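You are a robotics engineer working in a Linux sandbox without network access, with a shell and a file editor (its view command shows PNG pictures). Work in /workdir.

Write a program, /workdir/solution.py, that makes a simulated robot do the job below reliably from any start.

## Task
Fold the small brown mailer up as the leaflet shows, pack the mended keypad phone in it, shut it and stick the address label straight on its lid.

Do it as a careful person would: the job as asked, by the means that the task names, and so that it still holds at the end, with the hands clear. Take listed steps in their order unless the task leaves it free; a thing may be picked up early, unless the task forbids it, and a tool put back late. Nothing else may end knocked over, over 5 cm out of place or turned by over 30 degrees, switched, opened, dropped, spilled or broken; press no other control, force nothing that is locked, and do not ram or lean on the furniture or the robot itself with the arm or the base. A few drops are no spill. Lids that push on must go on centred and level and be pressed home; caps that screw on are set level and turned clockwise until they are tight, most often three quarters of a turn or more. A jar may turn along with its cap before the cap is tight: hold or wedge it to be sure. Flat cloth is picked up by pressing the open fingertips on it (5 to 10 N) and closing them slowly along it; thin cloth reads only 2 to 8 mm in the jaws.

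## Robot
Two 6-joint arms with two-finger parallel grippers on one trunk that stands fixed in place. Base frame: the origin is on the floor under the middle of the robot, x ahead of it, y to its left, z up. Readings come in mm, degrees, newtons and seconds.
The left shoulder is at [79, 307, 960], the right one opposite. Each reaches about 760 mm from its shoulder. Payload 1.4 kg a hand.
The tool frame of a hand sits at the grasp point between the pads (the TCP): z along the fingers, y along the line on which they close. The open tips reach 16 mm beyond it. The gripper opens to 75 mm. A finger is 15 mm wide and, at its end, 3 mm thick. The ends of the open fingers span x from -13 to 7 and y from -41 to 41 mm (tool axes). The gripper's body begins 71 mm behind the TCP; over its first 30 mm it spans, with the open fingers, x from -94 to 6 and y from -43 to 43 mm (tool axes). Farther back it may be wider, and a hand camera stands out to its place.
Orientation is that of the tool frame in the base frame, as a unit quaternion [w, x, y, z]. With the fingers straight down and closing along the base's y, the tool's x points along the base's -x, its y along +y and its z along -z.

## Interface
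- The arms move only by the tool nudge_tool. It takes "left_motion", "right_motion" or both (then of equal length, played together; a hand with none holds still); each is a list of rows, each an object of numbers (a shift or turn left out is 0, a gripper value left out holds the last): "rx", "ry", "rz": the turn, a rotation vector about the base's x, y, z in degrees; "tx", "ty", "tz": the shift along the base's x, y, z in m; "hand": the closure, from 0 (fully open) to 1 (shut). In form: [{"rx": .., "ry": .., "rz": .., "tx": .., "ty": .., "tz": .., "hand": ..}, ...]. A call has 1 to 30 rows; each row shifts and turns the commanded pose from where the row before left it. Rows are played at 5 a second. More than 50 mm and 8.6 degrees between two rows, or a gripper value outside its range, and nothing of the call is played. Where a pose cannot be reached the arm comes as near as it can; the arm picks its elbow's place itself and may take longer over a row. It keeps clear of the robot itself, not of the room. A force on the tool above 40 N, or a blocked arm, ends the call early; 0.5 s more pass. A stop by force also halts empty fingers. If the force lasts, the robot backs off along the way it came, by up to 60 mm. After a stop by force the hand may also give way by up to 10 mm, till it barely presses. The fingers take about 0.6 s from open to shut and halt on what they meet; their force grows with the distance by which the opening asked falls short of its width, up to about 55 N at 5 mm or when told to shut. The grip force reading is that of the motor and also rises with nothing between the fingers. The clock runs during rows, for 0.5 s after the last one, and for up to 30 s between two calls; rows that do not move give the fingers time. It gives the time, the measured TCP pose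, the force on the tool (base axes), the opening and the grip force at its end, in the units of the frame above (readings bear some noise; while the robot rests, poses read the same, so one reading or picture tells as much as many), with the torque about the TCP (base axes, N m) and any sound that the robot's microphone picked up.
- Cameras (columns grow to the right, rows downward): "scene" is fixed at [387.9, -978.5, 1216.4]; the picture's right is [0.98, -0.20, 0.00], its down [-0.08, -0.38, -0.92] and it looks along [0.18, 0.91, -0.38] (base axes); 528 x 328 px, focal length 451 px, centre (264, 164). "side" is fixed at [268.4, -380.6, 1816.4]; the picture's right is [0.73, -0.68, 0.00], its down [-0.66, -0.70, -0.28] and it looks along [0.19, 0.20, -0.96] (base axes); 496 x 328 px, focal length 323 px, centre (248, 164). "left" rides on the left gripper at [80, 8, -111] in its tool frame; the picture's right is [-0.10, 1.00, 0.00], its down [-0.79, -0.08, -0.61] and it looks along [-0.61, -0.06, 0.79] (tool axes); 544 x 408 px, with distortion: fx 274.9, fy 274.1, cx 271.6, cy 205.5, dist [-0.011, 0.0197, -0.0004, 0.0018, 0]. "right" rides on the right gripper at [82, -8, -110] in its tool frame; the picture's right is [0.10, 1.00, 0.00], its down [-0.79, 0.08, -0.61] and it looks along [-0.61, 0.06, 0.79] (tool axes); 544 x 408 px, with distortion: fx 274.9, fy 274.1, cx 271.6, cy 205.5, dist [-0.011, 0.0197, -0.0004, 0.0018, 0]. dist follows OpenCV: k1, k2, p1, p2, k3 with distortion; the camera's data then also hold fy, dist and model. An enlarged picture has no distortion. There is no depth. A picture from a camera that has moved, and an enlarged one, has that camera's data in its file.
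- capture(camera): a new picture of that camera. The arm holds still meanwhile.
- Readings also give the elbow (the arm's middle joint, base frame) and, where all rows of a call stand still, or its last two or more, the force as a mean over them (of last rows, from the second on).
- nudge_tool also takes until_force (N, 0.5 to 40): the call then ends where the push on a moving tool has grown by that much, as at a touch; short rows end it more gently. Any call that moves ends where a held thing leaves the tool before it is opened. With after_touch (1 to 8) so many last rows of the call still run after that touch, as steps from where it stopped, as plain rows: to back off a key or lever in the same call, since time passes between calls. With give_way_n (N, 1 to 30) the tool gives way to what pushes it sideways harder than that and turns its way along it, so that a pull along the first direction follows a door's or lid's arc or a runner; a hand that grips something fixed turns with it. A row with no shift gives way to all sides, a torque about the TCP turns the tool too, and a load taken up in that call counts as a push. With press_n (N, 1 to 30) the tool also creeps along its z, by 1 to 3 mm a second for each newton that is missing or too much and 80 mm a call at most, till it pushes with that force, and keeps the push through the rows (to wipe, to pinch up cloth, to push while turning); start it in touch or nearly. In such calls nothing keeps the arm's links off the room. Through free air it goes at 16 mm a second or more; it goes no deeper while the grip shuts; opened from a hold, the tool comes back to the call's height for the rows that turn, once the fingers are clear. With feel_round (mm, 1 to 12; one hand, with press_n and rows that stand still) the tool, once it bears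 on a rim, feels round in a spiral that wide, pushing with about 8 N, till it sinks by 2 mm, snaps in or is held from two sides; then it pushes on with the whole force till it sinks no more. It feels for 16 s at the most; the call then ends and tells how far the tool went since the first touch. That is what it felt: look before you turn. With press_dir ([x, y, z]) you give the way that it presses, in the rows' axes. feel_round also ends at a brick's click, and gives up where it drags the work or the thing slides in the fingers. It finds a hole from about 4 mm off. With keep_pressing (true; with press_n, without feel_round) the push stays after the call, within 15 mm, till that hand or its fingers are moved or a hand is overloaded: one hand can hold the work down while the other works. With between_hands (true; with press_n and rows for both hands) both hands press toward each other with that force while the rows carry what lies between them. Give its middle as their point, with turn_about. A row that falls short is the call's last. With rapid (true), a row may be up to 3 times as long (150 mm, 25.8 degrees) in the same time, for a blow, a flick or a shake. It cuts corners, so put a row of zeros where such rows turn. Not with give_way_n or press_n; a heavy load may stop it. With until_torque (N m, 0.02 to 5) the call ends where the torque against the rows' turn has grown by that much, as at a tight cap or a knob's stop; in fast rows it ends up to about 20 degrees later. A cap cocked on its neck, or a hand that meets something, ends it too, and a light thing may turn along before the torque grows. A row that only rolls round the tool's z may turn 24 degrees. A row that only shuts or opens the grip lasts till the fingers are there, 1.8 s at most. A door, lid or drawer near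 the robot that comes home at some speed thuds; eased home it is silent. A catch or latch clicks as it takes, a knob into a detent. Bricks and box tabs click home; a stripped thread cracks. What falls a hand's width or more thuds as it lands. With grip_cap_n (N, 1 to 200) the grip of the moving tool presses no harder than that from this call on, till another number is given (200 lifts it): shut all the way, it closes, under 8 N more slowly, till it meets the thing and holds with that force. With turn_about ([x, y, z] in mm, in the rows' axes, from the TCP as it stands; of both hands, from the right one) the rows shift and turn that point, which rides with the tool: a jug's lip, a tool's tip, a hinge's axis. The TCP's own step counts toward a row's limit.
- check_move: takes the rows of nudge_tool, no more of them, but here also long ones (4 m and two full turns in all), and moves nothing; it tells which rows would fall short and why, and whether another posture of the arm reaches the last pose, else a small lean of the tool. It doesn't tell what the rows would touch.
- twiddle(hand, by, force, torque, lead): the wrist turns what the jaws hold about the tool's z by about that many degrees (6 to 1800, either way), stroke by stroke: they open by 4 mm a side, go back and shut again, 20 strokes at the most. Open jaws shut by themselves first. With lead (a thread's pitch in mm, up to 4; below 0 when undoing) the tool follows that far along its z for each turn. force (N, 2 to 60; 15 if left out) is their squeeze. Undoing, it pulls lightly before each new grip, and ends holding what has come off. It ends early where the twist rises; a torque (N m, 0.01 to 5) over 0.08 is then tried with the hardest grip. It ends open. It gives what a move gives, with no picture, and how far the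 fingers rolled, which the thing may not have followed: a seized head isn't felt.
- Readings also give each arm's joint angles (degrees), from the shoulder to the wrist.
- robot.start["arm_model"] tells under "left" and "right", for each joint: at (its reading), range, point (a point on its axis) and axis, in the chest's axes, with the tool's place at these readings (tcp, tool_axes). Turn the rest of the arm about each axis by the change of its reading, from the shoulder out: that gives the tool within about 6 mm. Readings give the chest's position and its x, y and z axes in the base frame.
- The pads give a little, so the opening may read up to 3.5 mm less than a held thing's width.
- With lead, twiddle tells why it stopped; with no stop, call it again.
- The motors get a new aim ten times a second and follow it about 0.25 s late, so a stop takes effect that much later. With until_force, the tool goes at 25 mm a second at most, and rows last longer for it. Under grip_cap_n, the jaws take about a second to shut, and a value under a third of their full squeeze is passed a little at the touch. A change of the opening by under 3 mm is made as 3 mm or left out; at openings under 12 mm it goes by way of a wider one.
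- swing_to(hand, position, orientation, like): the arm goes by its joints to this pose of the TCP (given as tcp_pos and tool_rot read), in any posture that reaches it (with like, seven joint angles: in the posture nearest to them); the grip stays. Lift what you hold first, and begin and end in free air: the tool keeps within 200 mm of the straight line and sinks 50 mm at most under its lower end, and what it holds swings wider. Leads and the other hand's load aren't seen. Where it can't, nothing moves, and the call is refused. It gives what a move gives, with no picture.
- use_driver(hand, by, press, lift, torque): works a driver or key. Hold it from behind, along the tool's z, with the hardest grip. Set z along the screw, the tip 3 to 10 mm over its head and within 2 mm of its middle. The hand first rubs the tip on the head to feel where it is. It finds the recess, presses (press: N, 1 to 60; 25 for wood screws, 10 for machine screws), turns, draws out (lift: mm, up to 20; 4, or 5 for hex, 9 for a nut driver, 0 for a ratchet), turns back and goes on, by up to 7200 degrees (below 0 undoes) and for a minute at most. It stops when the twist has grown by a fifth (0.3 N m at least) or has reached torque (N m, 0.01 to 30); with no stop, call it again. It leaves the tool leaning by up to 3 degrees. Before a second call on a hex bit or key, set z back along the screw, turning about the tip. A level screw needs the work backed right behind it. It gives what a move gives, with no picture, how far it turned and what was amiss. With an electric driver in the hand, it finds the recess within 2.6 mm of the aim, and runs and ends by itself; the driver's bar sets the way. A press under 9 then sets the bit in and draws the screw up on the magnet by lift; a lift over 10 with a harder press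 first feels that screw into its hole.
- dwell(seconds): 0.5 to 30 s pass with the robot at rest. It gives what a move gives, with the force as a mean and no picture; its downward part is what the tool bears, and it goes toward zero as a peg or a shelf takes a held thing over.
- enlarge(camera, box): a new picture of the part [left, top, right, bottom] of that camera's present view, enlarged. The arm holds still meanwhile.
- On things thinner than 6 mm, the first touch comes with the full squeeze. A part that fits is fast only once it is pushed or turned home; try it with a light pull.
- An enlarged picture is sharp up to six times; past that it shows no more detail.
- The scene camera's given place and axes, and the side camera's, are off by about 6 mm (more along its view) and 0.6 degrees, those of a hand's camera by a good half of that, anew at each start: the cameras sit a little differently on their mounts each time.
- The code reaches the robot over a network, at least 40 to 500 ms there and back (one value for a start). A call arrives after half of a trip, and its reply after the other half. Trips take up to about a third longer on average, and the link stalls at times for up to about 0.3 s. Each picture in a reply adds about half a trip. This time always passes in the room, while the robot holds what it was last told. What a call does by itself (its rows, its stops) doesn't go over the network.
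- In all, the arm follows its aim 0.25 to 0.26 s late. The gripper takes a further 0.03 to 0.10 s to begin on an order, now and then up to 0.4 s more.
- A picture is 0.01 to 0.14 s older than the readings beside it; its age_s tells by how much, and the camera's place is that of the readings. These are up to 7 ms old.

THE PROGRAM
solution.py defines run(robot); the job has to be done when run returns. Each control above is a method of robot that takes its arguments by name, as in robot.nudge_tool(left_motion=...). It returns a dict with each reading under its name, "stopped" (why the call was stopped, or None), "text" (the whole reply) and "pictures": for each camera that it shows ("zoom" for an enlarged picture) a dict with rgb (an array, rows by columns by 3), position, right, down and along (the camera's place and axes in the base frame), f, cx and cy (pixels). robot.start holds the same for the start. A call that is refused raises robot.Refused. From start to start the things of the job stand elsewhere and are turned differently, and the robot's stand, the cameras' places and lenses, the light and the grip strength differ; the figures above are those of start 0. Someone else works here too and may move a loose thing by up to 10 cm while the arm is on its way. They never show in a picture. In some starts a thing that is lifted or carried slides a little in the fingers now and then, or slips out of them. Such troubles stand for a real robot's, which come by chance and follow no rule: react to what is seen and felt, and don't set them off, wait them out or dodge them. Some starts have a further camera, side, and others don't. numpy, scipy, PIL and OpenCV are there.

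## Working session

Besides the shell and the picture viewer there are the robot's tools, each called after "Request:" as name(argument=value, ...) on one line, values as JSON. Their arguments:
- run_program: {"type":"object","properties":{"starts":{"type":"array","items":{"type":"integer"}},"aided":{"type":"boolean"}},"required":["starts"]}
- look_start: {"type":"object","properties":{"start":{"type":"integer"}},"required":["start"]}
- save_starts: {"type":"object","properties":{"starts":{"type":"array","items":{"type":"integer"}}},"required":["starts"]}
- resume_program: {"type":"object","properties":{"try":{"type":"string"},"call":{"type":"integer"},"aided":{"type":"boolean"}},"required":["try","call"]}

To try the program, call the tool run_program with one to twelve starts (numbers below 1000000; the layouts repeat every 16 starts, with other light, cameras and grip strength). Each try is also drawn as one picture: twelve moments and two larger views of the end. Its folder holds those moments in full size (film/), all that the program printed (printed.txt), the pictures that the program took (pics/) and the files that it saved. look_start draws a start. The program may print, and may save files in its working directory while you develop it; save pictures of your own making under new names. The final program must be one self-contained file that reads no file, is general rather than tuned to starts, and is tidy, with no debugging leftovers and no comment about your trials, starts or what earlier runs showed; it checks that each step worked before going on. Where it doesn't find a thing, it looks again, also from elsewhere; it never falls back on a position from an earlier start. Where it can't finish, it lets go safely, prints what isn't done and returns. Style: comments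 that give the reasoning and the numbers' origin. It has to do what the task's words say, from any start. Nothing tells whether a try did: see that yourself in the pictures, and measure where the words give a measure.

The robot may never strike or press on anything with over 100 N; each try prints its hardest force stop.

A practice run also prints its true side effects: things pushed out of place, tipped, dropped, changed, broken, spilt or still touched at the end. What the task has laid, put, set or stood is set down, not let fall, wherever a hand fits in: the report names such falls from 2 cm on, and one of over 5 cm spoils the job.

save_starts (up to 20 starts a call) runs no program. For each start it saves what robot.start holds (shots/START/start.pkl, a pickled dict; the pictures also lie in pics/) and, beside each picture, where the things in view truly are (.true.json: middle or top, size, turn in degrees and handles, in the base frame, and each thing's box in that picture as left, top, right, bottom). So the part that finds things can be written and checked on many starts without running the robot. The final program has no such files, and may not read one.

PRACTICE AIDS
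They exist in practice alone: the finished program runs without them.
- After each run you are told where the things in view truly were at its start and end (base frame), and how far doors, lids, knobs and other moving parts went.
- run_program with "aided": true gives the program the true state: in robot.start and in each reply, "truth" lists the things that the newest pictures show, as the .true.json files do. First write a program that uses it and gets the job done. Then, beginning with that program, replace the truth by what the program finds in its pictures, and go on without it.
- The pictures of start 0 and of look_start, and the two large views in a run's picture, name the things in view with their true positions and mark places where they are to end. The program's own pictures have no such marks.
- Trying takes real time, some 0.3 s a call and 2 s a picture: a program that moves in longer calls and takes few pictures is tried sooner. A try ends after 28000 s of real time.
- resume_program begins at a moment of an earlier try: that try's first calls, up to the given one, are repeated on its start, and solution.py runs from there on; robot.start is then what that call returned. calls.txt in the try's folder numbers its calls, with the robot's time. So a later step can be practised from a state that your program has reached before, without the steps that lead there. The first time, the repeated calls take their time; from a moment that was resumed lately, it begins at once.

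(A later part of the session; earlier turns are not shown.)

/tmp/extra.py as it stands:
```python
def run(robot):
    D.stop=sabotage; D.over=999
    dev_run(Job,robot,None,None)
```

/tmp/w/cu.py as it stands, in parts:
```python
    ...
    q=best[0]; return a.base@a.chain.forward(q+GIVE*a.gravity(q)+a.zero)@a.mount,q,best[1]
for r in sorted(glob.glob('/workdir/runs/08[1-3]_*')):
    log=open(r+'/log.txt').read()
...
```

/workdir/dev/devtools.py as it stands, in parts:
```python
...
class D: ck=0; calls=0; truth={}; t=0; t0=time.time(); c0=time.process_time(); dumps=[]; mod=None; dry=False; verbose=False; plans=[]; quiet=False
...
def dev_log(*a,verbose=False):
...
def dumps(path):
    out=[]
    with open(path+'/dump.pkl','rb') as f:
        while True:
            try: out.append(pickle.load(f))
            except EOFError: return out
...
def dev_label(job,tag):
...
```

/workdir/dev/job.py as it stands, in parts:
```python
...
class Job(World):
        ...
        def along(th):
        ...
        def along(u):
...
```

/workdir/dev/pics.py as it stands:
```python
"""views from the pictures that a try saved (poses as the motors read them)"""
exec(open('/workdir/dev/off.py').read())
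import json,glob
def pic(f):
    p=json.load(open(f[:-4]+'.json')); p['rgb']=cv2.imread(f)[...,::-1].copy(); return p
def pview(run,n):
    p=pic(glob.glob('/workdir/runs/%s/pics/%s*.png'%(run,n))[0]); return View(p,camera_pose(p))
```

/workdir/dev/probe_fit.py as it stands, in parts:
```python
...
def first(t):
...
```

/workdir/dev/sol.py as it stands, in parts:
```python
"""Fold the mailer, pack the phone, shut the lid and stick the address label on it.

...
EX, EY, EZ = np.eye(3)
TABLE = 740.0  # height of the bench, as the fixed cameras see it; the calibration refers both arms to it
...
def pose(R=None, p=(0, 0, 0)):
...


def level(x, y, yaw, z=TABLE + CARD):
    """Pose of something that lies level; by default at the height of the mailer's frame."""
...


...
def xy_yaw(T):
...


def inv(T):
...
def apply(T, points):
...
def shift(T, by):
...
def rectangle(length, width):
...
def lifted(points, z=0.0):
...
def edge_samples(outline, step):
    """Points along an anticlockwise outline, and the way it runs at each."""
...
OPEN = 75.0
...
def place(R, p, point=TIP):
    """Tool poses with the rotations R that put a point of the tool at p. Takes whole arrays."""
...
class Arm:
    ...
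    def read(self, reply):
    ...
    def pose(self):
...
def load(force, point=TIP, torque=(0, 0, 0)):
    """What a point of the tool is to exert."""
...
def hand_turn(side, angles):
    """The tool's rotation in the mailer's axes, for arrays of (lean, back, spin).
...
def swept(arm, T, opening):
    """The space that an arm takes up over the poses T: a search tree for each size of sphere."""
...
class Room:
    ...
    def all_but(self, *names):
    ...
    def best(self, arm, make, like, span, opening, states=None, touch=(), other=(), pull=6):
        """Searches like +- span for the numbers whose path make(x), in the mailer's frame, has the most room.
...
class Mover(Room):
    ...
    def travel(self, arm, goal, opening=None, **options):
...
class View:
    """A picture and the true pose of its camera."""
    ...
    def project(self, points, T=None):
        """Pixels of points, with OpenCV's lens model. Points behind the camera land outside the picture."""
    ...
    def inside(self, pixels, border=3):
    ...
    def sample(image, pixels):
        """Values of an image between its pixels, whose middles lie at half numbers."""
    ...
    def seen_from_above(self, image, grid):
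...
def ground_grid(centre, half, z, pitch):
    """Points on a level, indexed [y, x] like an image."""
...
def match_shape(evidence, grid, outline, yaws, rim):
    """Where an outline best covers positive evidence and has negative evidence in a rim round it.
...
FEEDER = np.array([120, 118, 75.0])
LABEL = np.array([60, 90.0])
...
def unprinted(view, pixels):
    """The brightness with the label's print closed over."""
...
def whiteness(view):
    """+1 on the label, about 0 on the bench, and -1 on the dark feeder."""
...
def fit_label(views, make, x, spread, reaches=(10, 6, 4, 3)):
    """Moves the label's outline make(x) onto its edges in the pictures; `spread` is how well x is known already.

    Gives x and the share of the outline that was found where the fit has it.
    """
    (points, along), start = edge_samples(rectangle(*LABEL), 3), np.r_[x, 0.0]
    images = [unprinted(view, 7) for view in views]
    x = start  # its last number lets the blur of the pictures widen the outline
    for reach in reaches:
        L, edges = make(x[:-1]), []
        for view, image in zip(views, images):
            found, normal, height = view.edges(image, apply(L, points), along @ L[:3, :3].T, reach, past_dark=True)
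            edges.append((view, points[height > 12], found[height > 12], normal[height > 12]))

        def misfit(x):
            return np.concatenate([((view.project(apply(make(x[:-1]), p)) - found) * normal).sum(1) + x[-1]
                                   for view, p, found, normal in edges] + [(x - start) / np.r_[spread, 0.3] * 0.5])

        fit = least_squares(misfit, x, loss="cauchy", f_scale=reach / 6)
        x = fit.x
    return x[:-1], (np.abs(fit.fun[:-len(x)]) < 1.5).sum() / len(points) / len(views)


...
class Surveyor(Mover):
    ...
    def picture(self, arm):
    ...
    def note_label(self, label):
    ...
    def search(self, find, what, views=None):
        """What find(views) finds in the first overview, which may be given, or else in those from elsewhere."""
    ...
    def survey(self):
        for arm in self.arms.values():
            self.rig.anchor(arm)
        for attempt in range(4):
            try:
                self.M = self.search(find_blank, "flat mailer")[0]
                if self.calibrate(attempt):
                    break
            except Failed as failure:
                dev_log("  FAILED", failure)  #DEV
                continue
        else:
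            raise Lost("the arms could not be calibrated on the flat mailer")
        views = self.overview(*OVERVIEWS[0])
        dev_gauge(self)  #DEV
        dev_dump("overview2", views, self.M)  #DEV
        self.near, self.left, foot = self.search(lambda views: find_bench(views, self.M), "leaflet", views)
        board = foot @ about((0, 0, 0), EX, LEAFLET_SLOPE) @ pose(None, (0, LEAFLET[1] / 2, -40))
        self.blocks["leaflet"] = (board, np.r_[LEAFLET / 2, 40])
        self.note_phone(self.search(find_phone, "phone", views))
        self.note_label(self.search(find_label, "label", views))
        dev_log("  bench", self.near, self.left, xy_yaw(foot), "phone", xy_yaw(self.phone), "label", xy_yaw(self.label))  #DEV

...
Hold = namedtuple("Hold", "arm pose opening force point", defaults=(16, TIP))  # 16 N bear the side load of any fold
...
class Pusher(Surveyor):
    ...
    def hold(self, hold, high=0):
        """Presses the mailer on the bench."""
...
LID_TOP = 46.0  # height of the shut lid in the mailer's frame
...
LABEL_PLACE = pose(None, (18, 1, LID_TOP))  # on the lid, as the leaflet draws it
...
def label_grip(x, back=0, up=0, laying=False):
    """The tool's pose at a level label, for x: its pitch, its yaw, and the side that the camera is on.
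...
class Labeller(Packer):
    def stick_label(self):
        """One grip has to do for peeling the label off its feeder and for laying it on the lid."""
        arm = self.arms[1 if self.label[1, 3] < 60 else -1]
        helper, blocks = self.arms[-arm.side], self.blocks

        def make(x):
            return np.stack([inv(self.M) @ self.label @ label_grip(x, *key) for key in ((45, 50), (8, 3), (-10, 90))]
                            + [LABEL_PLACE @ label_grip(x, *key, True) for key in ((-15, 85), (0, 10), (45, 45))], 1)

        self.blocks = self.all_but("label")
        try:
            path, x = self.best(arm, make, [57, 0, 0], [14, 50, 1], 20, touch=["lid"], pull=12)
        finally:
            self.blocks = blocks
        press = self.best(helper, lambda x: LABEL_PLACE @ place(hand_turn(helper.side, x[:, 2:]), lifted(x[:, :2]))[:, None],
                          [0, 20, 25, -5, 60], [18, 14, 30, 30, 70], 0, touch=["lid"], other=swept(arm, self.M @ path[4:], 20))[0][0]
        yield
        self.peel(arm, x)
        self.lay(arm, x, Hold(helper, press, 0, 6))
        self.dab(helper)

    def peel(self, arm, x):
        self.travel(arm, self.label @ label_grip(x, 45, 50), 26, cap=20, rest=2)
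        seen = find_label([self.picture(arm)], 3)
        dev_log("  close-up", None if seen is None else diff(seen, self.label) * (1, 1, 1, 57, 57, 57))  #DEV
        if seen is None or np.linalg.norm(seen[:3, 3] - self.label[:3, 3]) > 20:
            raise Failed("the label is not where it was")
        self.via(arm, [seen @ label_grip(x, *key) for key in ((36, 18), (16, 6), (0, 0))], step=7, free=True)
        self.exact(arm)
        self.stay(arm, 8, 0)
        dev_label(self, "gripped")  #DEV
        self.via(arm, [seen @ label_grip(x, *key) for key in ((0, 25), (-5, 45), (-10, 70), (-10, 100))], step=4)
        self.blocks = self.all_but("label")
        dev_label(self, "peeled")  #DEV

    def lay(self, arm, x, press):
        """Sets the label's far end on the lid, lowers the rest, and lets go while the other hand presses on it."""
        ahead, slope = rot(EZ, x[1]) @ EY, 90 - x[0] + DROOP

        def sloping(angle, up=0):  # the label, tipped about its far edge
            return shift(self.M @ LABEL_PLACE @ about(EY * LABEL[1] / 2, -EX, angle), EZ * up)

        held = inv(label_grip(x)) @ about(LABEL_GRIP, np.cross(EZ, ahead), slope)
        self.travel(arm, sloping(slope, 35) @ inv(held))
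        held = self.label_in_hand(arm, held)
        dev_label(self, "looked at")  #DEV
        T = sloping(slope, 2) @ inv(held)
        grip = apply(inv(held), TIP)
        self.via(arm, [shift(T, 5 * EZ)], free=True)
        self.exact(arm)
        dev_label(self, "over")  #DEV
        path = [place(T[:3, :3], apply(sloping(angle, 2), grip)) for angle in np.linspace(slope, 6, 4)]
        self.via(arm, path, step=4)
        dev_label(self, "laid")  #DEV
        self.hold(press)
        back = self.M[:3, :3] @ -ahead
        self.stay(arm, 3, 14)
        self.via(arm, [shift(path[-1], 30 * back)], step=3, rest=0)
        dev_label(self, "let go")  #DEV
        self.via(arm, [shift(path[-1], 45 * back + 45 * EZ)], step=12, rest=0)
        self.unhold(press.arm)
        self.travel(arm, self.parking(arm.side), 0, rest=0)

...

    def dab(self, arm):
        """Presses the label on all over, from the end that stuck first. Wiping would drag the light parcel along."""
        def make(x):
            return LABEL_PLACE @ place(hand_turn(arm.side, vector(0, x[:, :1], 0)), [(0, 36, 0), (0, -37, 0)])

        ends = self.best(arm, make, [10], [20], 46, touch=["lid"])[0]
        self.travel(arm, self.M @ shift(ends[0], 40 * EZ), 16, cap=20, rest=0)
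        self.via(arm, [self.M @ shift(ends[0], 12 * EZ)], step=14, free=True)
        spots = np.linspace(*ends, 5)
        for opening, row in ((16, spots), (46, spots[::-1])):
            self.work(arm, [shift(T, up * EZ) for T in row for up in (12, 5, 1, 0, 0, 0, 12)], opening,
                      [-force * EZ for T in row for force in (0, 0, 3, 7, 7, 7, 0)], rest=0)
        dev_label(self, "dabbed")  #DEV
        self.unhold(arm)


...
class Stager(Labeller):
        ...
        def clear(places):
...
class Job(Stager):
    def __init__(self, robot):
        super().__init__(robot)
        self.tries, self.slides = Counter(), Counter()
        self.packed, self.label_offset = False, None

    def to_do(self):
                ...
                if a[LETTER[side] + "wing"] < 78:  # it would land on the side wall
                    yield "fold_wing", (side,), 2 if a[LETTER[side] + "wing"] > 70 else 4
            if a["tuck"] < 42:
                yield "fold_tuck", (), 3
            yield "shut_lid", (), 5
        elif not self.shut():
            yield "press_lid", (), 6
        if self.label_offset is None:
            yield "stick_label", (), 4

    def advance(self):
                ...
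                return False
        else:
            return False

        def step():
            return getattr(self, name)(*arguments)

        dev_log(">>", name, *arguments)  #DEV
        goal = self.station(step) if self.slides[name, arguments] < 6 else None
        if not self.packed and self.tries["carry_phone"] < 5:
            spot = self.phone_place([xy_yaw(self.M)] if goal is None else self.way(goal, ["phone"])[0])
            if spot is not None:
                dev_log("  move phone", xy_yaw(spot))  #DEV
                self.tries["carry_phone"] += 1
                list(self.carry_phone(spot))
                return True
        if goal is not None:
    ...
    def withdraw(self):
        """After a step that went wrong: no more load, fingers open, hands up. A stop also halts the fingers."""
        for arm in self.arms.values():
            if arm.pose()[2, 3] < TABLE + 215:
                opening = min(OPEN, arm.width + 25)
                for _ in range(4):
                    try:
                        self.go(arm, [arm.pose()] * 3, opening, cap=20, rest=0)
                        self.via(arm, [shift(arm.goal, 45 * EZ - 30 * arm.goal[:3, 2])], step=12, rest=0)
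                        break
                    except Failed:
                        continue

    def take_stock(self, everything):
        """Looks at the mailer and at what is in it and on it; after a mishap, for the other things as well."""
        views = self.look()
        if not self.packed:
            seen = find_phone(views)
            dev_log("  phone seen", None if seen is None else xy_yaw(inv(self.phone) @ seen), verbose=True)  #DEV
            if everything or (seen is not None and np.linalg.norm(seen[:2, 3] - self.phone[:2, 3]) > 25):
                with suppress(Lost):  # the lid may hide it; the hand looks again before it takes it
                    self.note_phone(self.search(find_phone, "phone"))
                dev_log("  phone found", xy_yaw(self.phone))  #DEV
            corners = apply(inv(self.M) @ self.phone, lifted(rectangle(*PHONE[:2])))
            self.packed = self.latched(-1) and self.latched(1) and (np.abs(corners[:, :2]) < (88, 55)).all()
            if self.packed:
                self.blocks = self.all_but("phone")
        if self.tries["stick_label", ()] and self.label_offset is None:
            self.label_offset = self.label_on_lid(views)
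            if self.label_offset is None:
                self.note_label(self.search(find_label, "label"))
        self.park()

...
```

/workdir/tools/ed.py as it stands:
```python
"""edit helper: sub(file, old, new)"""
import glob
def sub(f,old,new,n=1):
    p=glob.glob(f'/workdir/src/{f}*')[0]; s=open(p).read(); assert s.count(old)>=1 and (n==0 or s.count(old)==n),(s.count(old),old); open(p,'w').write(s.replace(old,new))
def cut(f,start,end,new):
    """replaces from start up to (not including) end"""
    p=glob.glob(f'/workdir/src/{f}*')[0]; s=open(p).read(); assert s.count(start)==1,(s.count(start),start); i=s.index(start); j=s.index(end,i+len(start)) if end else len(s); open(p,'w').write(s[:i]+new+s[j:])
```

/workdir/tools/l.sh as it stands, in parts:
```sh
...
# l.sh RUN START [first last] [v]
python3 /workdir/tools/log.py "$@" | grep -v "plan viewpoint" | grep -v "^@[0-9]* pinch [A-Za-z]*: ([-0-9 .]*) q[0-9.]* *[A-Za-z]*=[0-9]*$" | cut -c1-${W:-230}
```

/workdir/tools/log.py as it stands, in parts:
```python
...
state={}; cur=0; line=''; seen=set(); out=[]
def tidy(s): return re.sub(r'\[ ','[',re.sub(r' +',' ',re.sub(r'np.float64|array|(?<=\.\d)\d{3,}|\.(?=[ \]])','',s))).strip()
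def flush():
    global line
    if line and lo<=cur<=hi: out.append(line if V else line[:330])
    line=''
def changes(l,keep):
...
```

```bash
cd /workdir; python3 - <<'E'
import sys; sys.path.insert(0,'/workdir/tools')
from ed import *
cut('55','    (points, along), start = edge_samples(rectangle(*LABEL), 3), np.r_[x, 0.0]',None,'''    (points, along), start = edge_samples(rectangle(*LABEL), 3), np.array(x, float)
    images = [unprinted(view, 7) for view in views]
    for reach in reaches:
        L, edges = make(x), []
        for view, image in zip(views, images):
            found, normal, height = view.edges(image, apply(L, points), along @ L[:3, :3].T, reach, past_dark=True)
            edges.append((view, points[height > 12], found[height > 12], normal[height > 12]))

        def misfit(x):
            return np.concatenate([((view.project(apply(make(x), p)) - found) * normal).sum(1)
                                   for view, p, found, normal in edges] + [(x - start) / spread * 0.5])

        fit = least_squares(misfit, x, loss="cauchy", f_scale=reach / 6)
        x = fit.x
    return x, (np.abs(fit.fun[:-len(x)]) < 1.5).sum() / len(points) / len(views)


def find_label(views, free_height=False):
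    """The pose of the label on its feeder, or None. Its free end (-Y) points roughly at the robot.

    Each picture is searched on its own, as often only one shows it. Only a close-up can tell its height as well.
    """
    top, outline = TABLE + FEEDER[2], rectangle(*LABEL)
    grid, whites = ground_grid((470, 0), (330, 560), top, 3), [whiteness(view) for view in views]
    matches = [match_shape(view.seen_from_above(white, grid), grid, outline, range(-150, -29, 4), 12)
               for view, white in zip(views, whites)]
    for rough, score in sorted(matches, key=lambda match: -match[1]):
        showing = [view for view, white in zip(views, whites) if view.inside(view.project(apply(rough, lifted(outline)))).all()
                   and (view.sample(white, view.project(apply(rough, lifted(0.8 * outline)))) > 0).sum() >= 3]
        if score > 0.45 and showing:
            x, share = fit_label(showing, lambda x: level(*x[:3], top + free_height * x[3]), [*xy_yaw(rough), 0], [20, 20, 10, 3])
            dev_log("  label", x, round(score, 2), round(share, 2), len(showing), verbose=True)  #DEV
            if share > 0.55:
                return level(*x[:3], top + x[3])
    return None
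''')
sub('86','find_label([self.picture(arm)], 3)','find_label([self.picture(arm)], True)')
cut('86','    def stick_label(self):','    def peel(self','''    def label_hand(self):
        return self.arms[1 if self.label[1, 3] < 60 else -1]

    def stick_label(self):
        """One grip has to do for peeling the label off its feeder and for laying it on the lid.

        A label that has stayed on the finger is laid again, and held down harder.
        """
        arm = self.label_hand()
        helper, blocks = self.arms[-arm.side], self.blocks

        def make(x):
            return np.stack([inv(self.M) @ self.label @ label_grip(x, *key) for key in ((45, 50), (8, 3), (-10, 90))]
                            + [LABEL_PLACE @ label_grip(x, *key, True) for key in ((-15, 85), (0, 10), (45, 45))], 1)

        like, span = ([57, 0, 0], [14, 50, 1]) if self.peeled is None else (self.peeled, [0, 0, 0])
        self.blocks = self.all_but("label")
        try:
            path, x = self.best(arm, make, like, span, 20, touch=["lid"], pull=12)
        finally:
            self.blocks = blocks
        press = self.best(helper, lambda x: LABEL_PLACE @ place(hand_turn(helper.side, x[:, 2:]), lifted(x[:, :2]))[:, None],
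                          [0, 20, 25, -5, 60], [18, 14, 30, 30, 70], 0, touch=["lid"], other=swept(arm, self.M @ path[4:], 20))[0][0]
        yield
        force, self.dabbed = 8 if self.peeled is None else 14, False
        if self.peeled is None:
            self.peel(arm, x)
        self.lay(arm, x, Hold(helper, press, 0, force))
        yield from self.dab()

''')
sub('86','''        dev_label(self, "gripped")  #DEV
''','''        self.peeled = x
        dev_label(self, "gripped")  #DEV
''')
sub('86','self.travel(arm, sloping(slope, 35) @ inv(held))','self.travel(arm, sloping(slope, 35) @ inv(held), 0)')
sub('86','''    def dab(self, arm):
        """Presses the label on all over, from the end that stuck first. Wiping would drag the light parcel along."""
        def make(x):''','''    def dab(self):
        """Presses the label on all over, from the end that stuck first. Wiping would drag the light parcel along."""
        arm = self.arms[-self.label_hand().side]

        def make(x):''')
sub('86','''        ends = self.best(arm, make, [10], [20], 46, touch=["lid"])[0]
''','''        ends = self.best(arm, make, [10], [20], 46, touch=["lid"])[0]
        yield
''')
sub('86','''        dev_label(self, "dabbed")  #DEV
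''','''        self.dabbed = True
        dev_label(self, "dabbed")  #DEV
''')
sub('90','''        self.packed, self.label_offset = False, None
''','''        self.packed, self.dabbed, self.label_offset = False, False, None
        self.peeled = None  # the numbers of label_grip, once the label is off its feeder
''')
sub('90','''            yield "stick_label", (), 4
''','''            yield "stick_label", (), 6
        elif not self.dabbed:
            yield "dab", (), 3
''')
sub('90','if self.slides[name, arguments] < 6 else None','if self.slides[name, arguments] < 6 and self.peeled is None else None')
sub('90','''                self.note_label(self.search(find_label, "label"))
''','''                with suppress(Lost):  # then it is still on the finger
                    self.note_label(self.search(find_label, "label"))
                    self.peeled = None
''')
sub('90','''                opening = min(OPEN, arm.width + 25)
''','''                labelling = self.peeled is not None and arm.width < 5 and arm.pose()[2, 3] > TABLE + LID_TOP + 35
                opening = 0 if labelling else min(OPEN, arm.width + 25)  # a label in the air is not let go
''')
E
python3 tools/build.py only; grep -n "def rectangle" -A4 src/10*; cat > /tmp/w/lab2.py <<'E'
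src=open('/tmp/w/cu.py').read(); exec(src[:src.index('for r in sorted')])
TR={}
for s in range(16):
    for f in glob.glob('/workdir/shots/%d/pics/*.true.json'%s):
        for x in json.load(open(f))['things']:
            if x['name']=='address label': TR[s]=np.r_[x['centre'][:2],x['yaw']]
out=[]; sol.dev_log=lambda *a,verbose=False: out.append(a)
seen=set()
for r in sorted(glob.glob('/workdir/runs/0[6-8]*_start*'),reverse=True):
    s=int(r.split('start')[-1])
    if s in seen or not os.path.exists(r+'/dump.pkl'): continue
    d=[x for x in dumps(r) if x[0]=='overview2']
    if not d: continue
    seen.add(s); vs=[View(p,p['T']) for p in d[0][2][0]]; out.clear(); L=find_label(vs)
    print(s,None if L is None else (xy_yaw(L)-TR[s%16]).round(),[o[2:] for o in out],end=' | ')
print()
for run,ns in (('084_start1614',['052_','059_']),('084_start1615',['683_','698_','709_','713_']),('084_start1607',['839_','874_','873_'])):
    for n in ns:
        out.clear(); L=find_label([pview(run,n)],True); print(run,n,None if L is None else L[:3,3].round(),[o[2:] for o in out])
E
python3 /tmp/w/lab2.py | sed 's/np.float64//g'
```

```text
2681 lines
148:def rectangle(length, width):
149-    return np.array([(1, -1), (1, 1), (-1, 1), (-1, -1)]) * (length / 2, width / 2)
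150-
151-
152-def lifted(points, z=0.0):
42 [ 0. -3. -1.] [(0.84, (0.88), 2)] | 41 [-11.  -0.  -1.] [(0.74, (0.9), 1)] | 38 [-1.  5.  1.] [(0.77, (0.9), 2)] | 36 [10. -0.  0.] [(0.78, (0.77), 2)] | 33 [-11.  -2.  -1.] [(0.84, (0.9), 2)] | 32 [ 5. -4. -1.] [(0.78, (1.0), 1)] | 34 [-1. -2. -1.] [(0.77, (0.95), 1)] | 28 [-6. -1. -0.] [(0.77, (0.99), 1)] | 23 [ 7. -3. -1.] [(0.75, (0.91), 1)] | 19 [-2.  3. -0.] [(0.71, (0.96), 1)] | 11 [-4. -8. -2.] [(0.78, (0.86), 2)] | 29 [-5.  2.  0.] [(0.86, (0.71), 2)] | 30 [7. 5. 1.] [(0.63, (0.93), 1)] | 26 [ 0. -4. -1.] [(0.8, (0.86), 2)] | 31 [ 0. -5. -0.] [(0.82, (0.84), 2)] | 27 [ -4. -10.  -2.] [(0.77, (0.99), 1)] | 24 [5. 7. 1.] [(0.85, (0.98), 2)] | 21 [11.  8.  0.] [(0.72, (0.93), 2)] | 17 [-11.  -3.  -0.] [(0.81, (0.79), 2)] | 8 [8. 8. 1.] [(0.81, (0.88), 2)] | 6 [-2.  4.  0.] [(0.76, (0.84), 2)] | 4 [10. -1.  0.] [(0.83, (1.0), 2)] | 2 [-1. -4. -1.] [(0.75, (0.75), 1)] | 0 [ 8. -3. -0.] [(0.78, (0.98), 2)] | 5 [9. 8. 0.] [(0.71, (0.86), 2)] | 9 [-10.   1.   0.] [(0.73, (0.89), 1)] | 15 [-1. -4. -0.] [(0.85, (0.86), 2)] | 13 [-6.  2.  0.] [(0.86, (0.98), 2)] | 12 [-4. -1. -0.] [(0.77, (0.99), 1)] | 3 [-6.  1. -0.] [(0.76, (0.96), 1)] | 1 [-9.  4.  0.] [(0.83, (0.89), 2)] | 
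084_start1614 052_ [ 379. -426.  818.] [(0.63, (0.89), 1)]
084_start1614 059_ [ 371. -422.  811.] [(0.69, (0.95), 1)]
084_start1615 683_ [ 456. -233.  820.] [(0.88, (1.0), 1)]
084_start1615 698_ [ 458. -232.  818.] [(0.84, (1.0), 1)]
084_start1615 709_ [ 456. -233.  819.] [(0.88, (1.0), 1)]
084_start1615 713_ [ 453. -235.  818.] [(0.83, (1.0), 1)]
084_start1607 839_ [ 300. -265.  826.] [(0.68, (0.77), 1)]
084_start1607 874_ None []
084_start1607 873_ None []
```

```bash
cd /workdir; cat tools/go.sh tools/dry.sh; python3 - <<'E'
import sys; sys.path.insert(0,'/workdir/tools')
from ed import *
sub('86','''        self.hold(press)
''','''        press = press._replace(pose=shift(press.pose, 18 * EZ), force=0) if D.spoil else press  #DEV
        self.hold(press)
''')
E
cat >> dev/devtools.py <<'E'
def sab2(n,*a):
    "in half of the starts the first laying goes without the helper's press; in two layouts the phone is drawn nearer once"
    job=D.job
    if not hasattr(D,'mode'):
        D.mode='spoil' if int(abs(job.phone[0,3])*1000)%2 else 'none'; dev_log('  mode',D.mode)
        y=np.degrees(np.arctan2(job.M[1,0],job.M[0,0]))
        if -60<y<-40:
            p=job.phone[:3,3].copy(); type(job).beyond_grip=lambda self,T: np.linalg.norm(T[:3,3]-p)<25 and not self.tries['draw_phone',()]>1
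    D.spoil=n=='stick_label' and job.tries[n,a]==0 and D.mode=='spoil'; D.peek=n=='stick_label'
    return n!='pinch' and job.tries[n,a]>=4 or job.slides[n,a]>=6
E
grep -n "D.spoil" src/*; python3 tools/build.py only; N=3 tools/dry.sh 7 5 2>&1 | tail -12 | cut -c1-250
```

```text
#!/bin/bash
# go.sh 'setup code' [ck tuple] [first]
cd /workdir; printf 'def run(robot):\n    %s\n    dev_run(Job,robot,%s,%s)\n' "${1:-pass}" "${2:-None}" "${3:-None}" > /tmp/extra.py; python3 tools/build.py /tmp/extra.py
#!/bin/bash
for S in "$@"; do ( mkdir -p /workdir/runs/dry_start$S; cd /workdir/runs/dry_start$S; python3 /workdir/dev/fake.py $S 2>&1 | tail -4 ) & [ $(jobs -r | wc -l) -ge 2 ] && wait -n; done; wait
for S in "$@"; do echo "S$S: $(grep -c '>>' /workdir/runs/dry_start$S/log.txt) steps, last $(grep '>>' /workdir/runs/dry_start$S/log.txt | tail -1)"; python3 /workdir/tools/log.py dry $S | grep 'station\|FAIL\|route' | sed 's/@0 //; s/plan [a-zA-Z_ ]*-[0-9]*;//g' | cut -c1-150 | head -${N:-8}; done
src/80_folding.py:362:            if D.spoil: break  #DEV
src/80_folding.py:389:            if D.spoil and aim > 6: break  #DEV
src/86_label.py:84:        press = press._replace(pose=shift(press.pose, 18 * EZ), force=0) if D.spoil else press  #DEV
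2682 lines
Done.
Done.
S7: 32 steps, last >> stick_label @0
pinch Lin: station [355 56 58] inf -> ((0.6), ([390, 10, -88])) 1; move phone [545 310 0]; phone lies [0 0 0]; (355 56 58.) 
pinch Lin: station [355 56 58] inf -> ((0.6), ([390, 10, -88])) 1; way 15; (386 20 -18.) 
pinch Lin: station [386.5 20 -18 ] inf -> ((0.6), ([390, 10, -88])) 1; way 33; (390 10 -88.) 
S5: 26 steps, last >> stick_label @0
pinch Lin: station [496 -34 -54] inf -> (0.0, ([410, 10, -88])) 1; move phone [321 250 60]; phone lies [0 0 0]; (496 -34 -54.) 
pinch Lin: station [496 -34 -54] inf -> (0.0, ([410, 10, -88])) 1; no place for the phone -4 0; way 20; (410 10 -88.) 
```

```bash
cd /workdir; python3 - <<'E'
s=open('dev/devtools.py').read()
s=s.replace("""        if -60<y<-40:
            p=job.phone""","""        D.draw=-60<y<-40
    if D.draw and n=='raise_front':
            D.draw=False; p=job.phone""")
open('dev/devtools.py','w').write(s)
E
tools/go.sh 'D.stop=sab2'
```

```text
2687 lines
```

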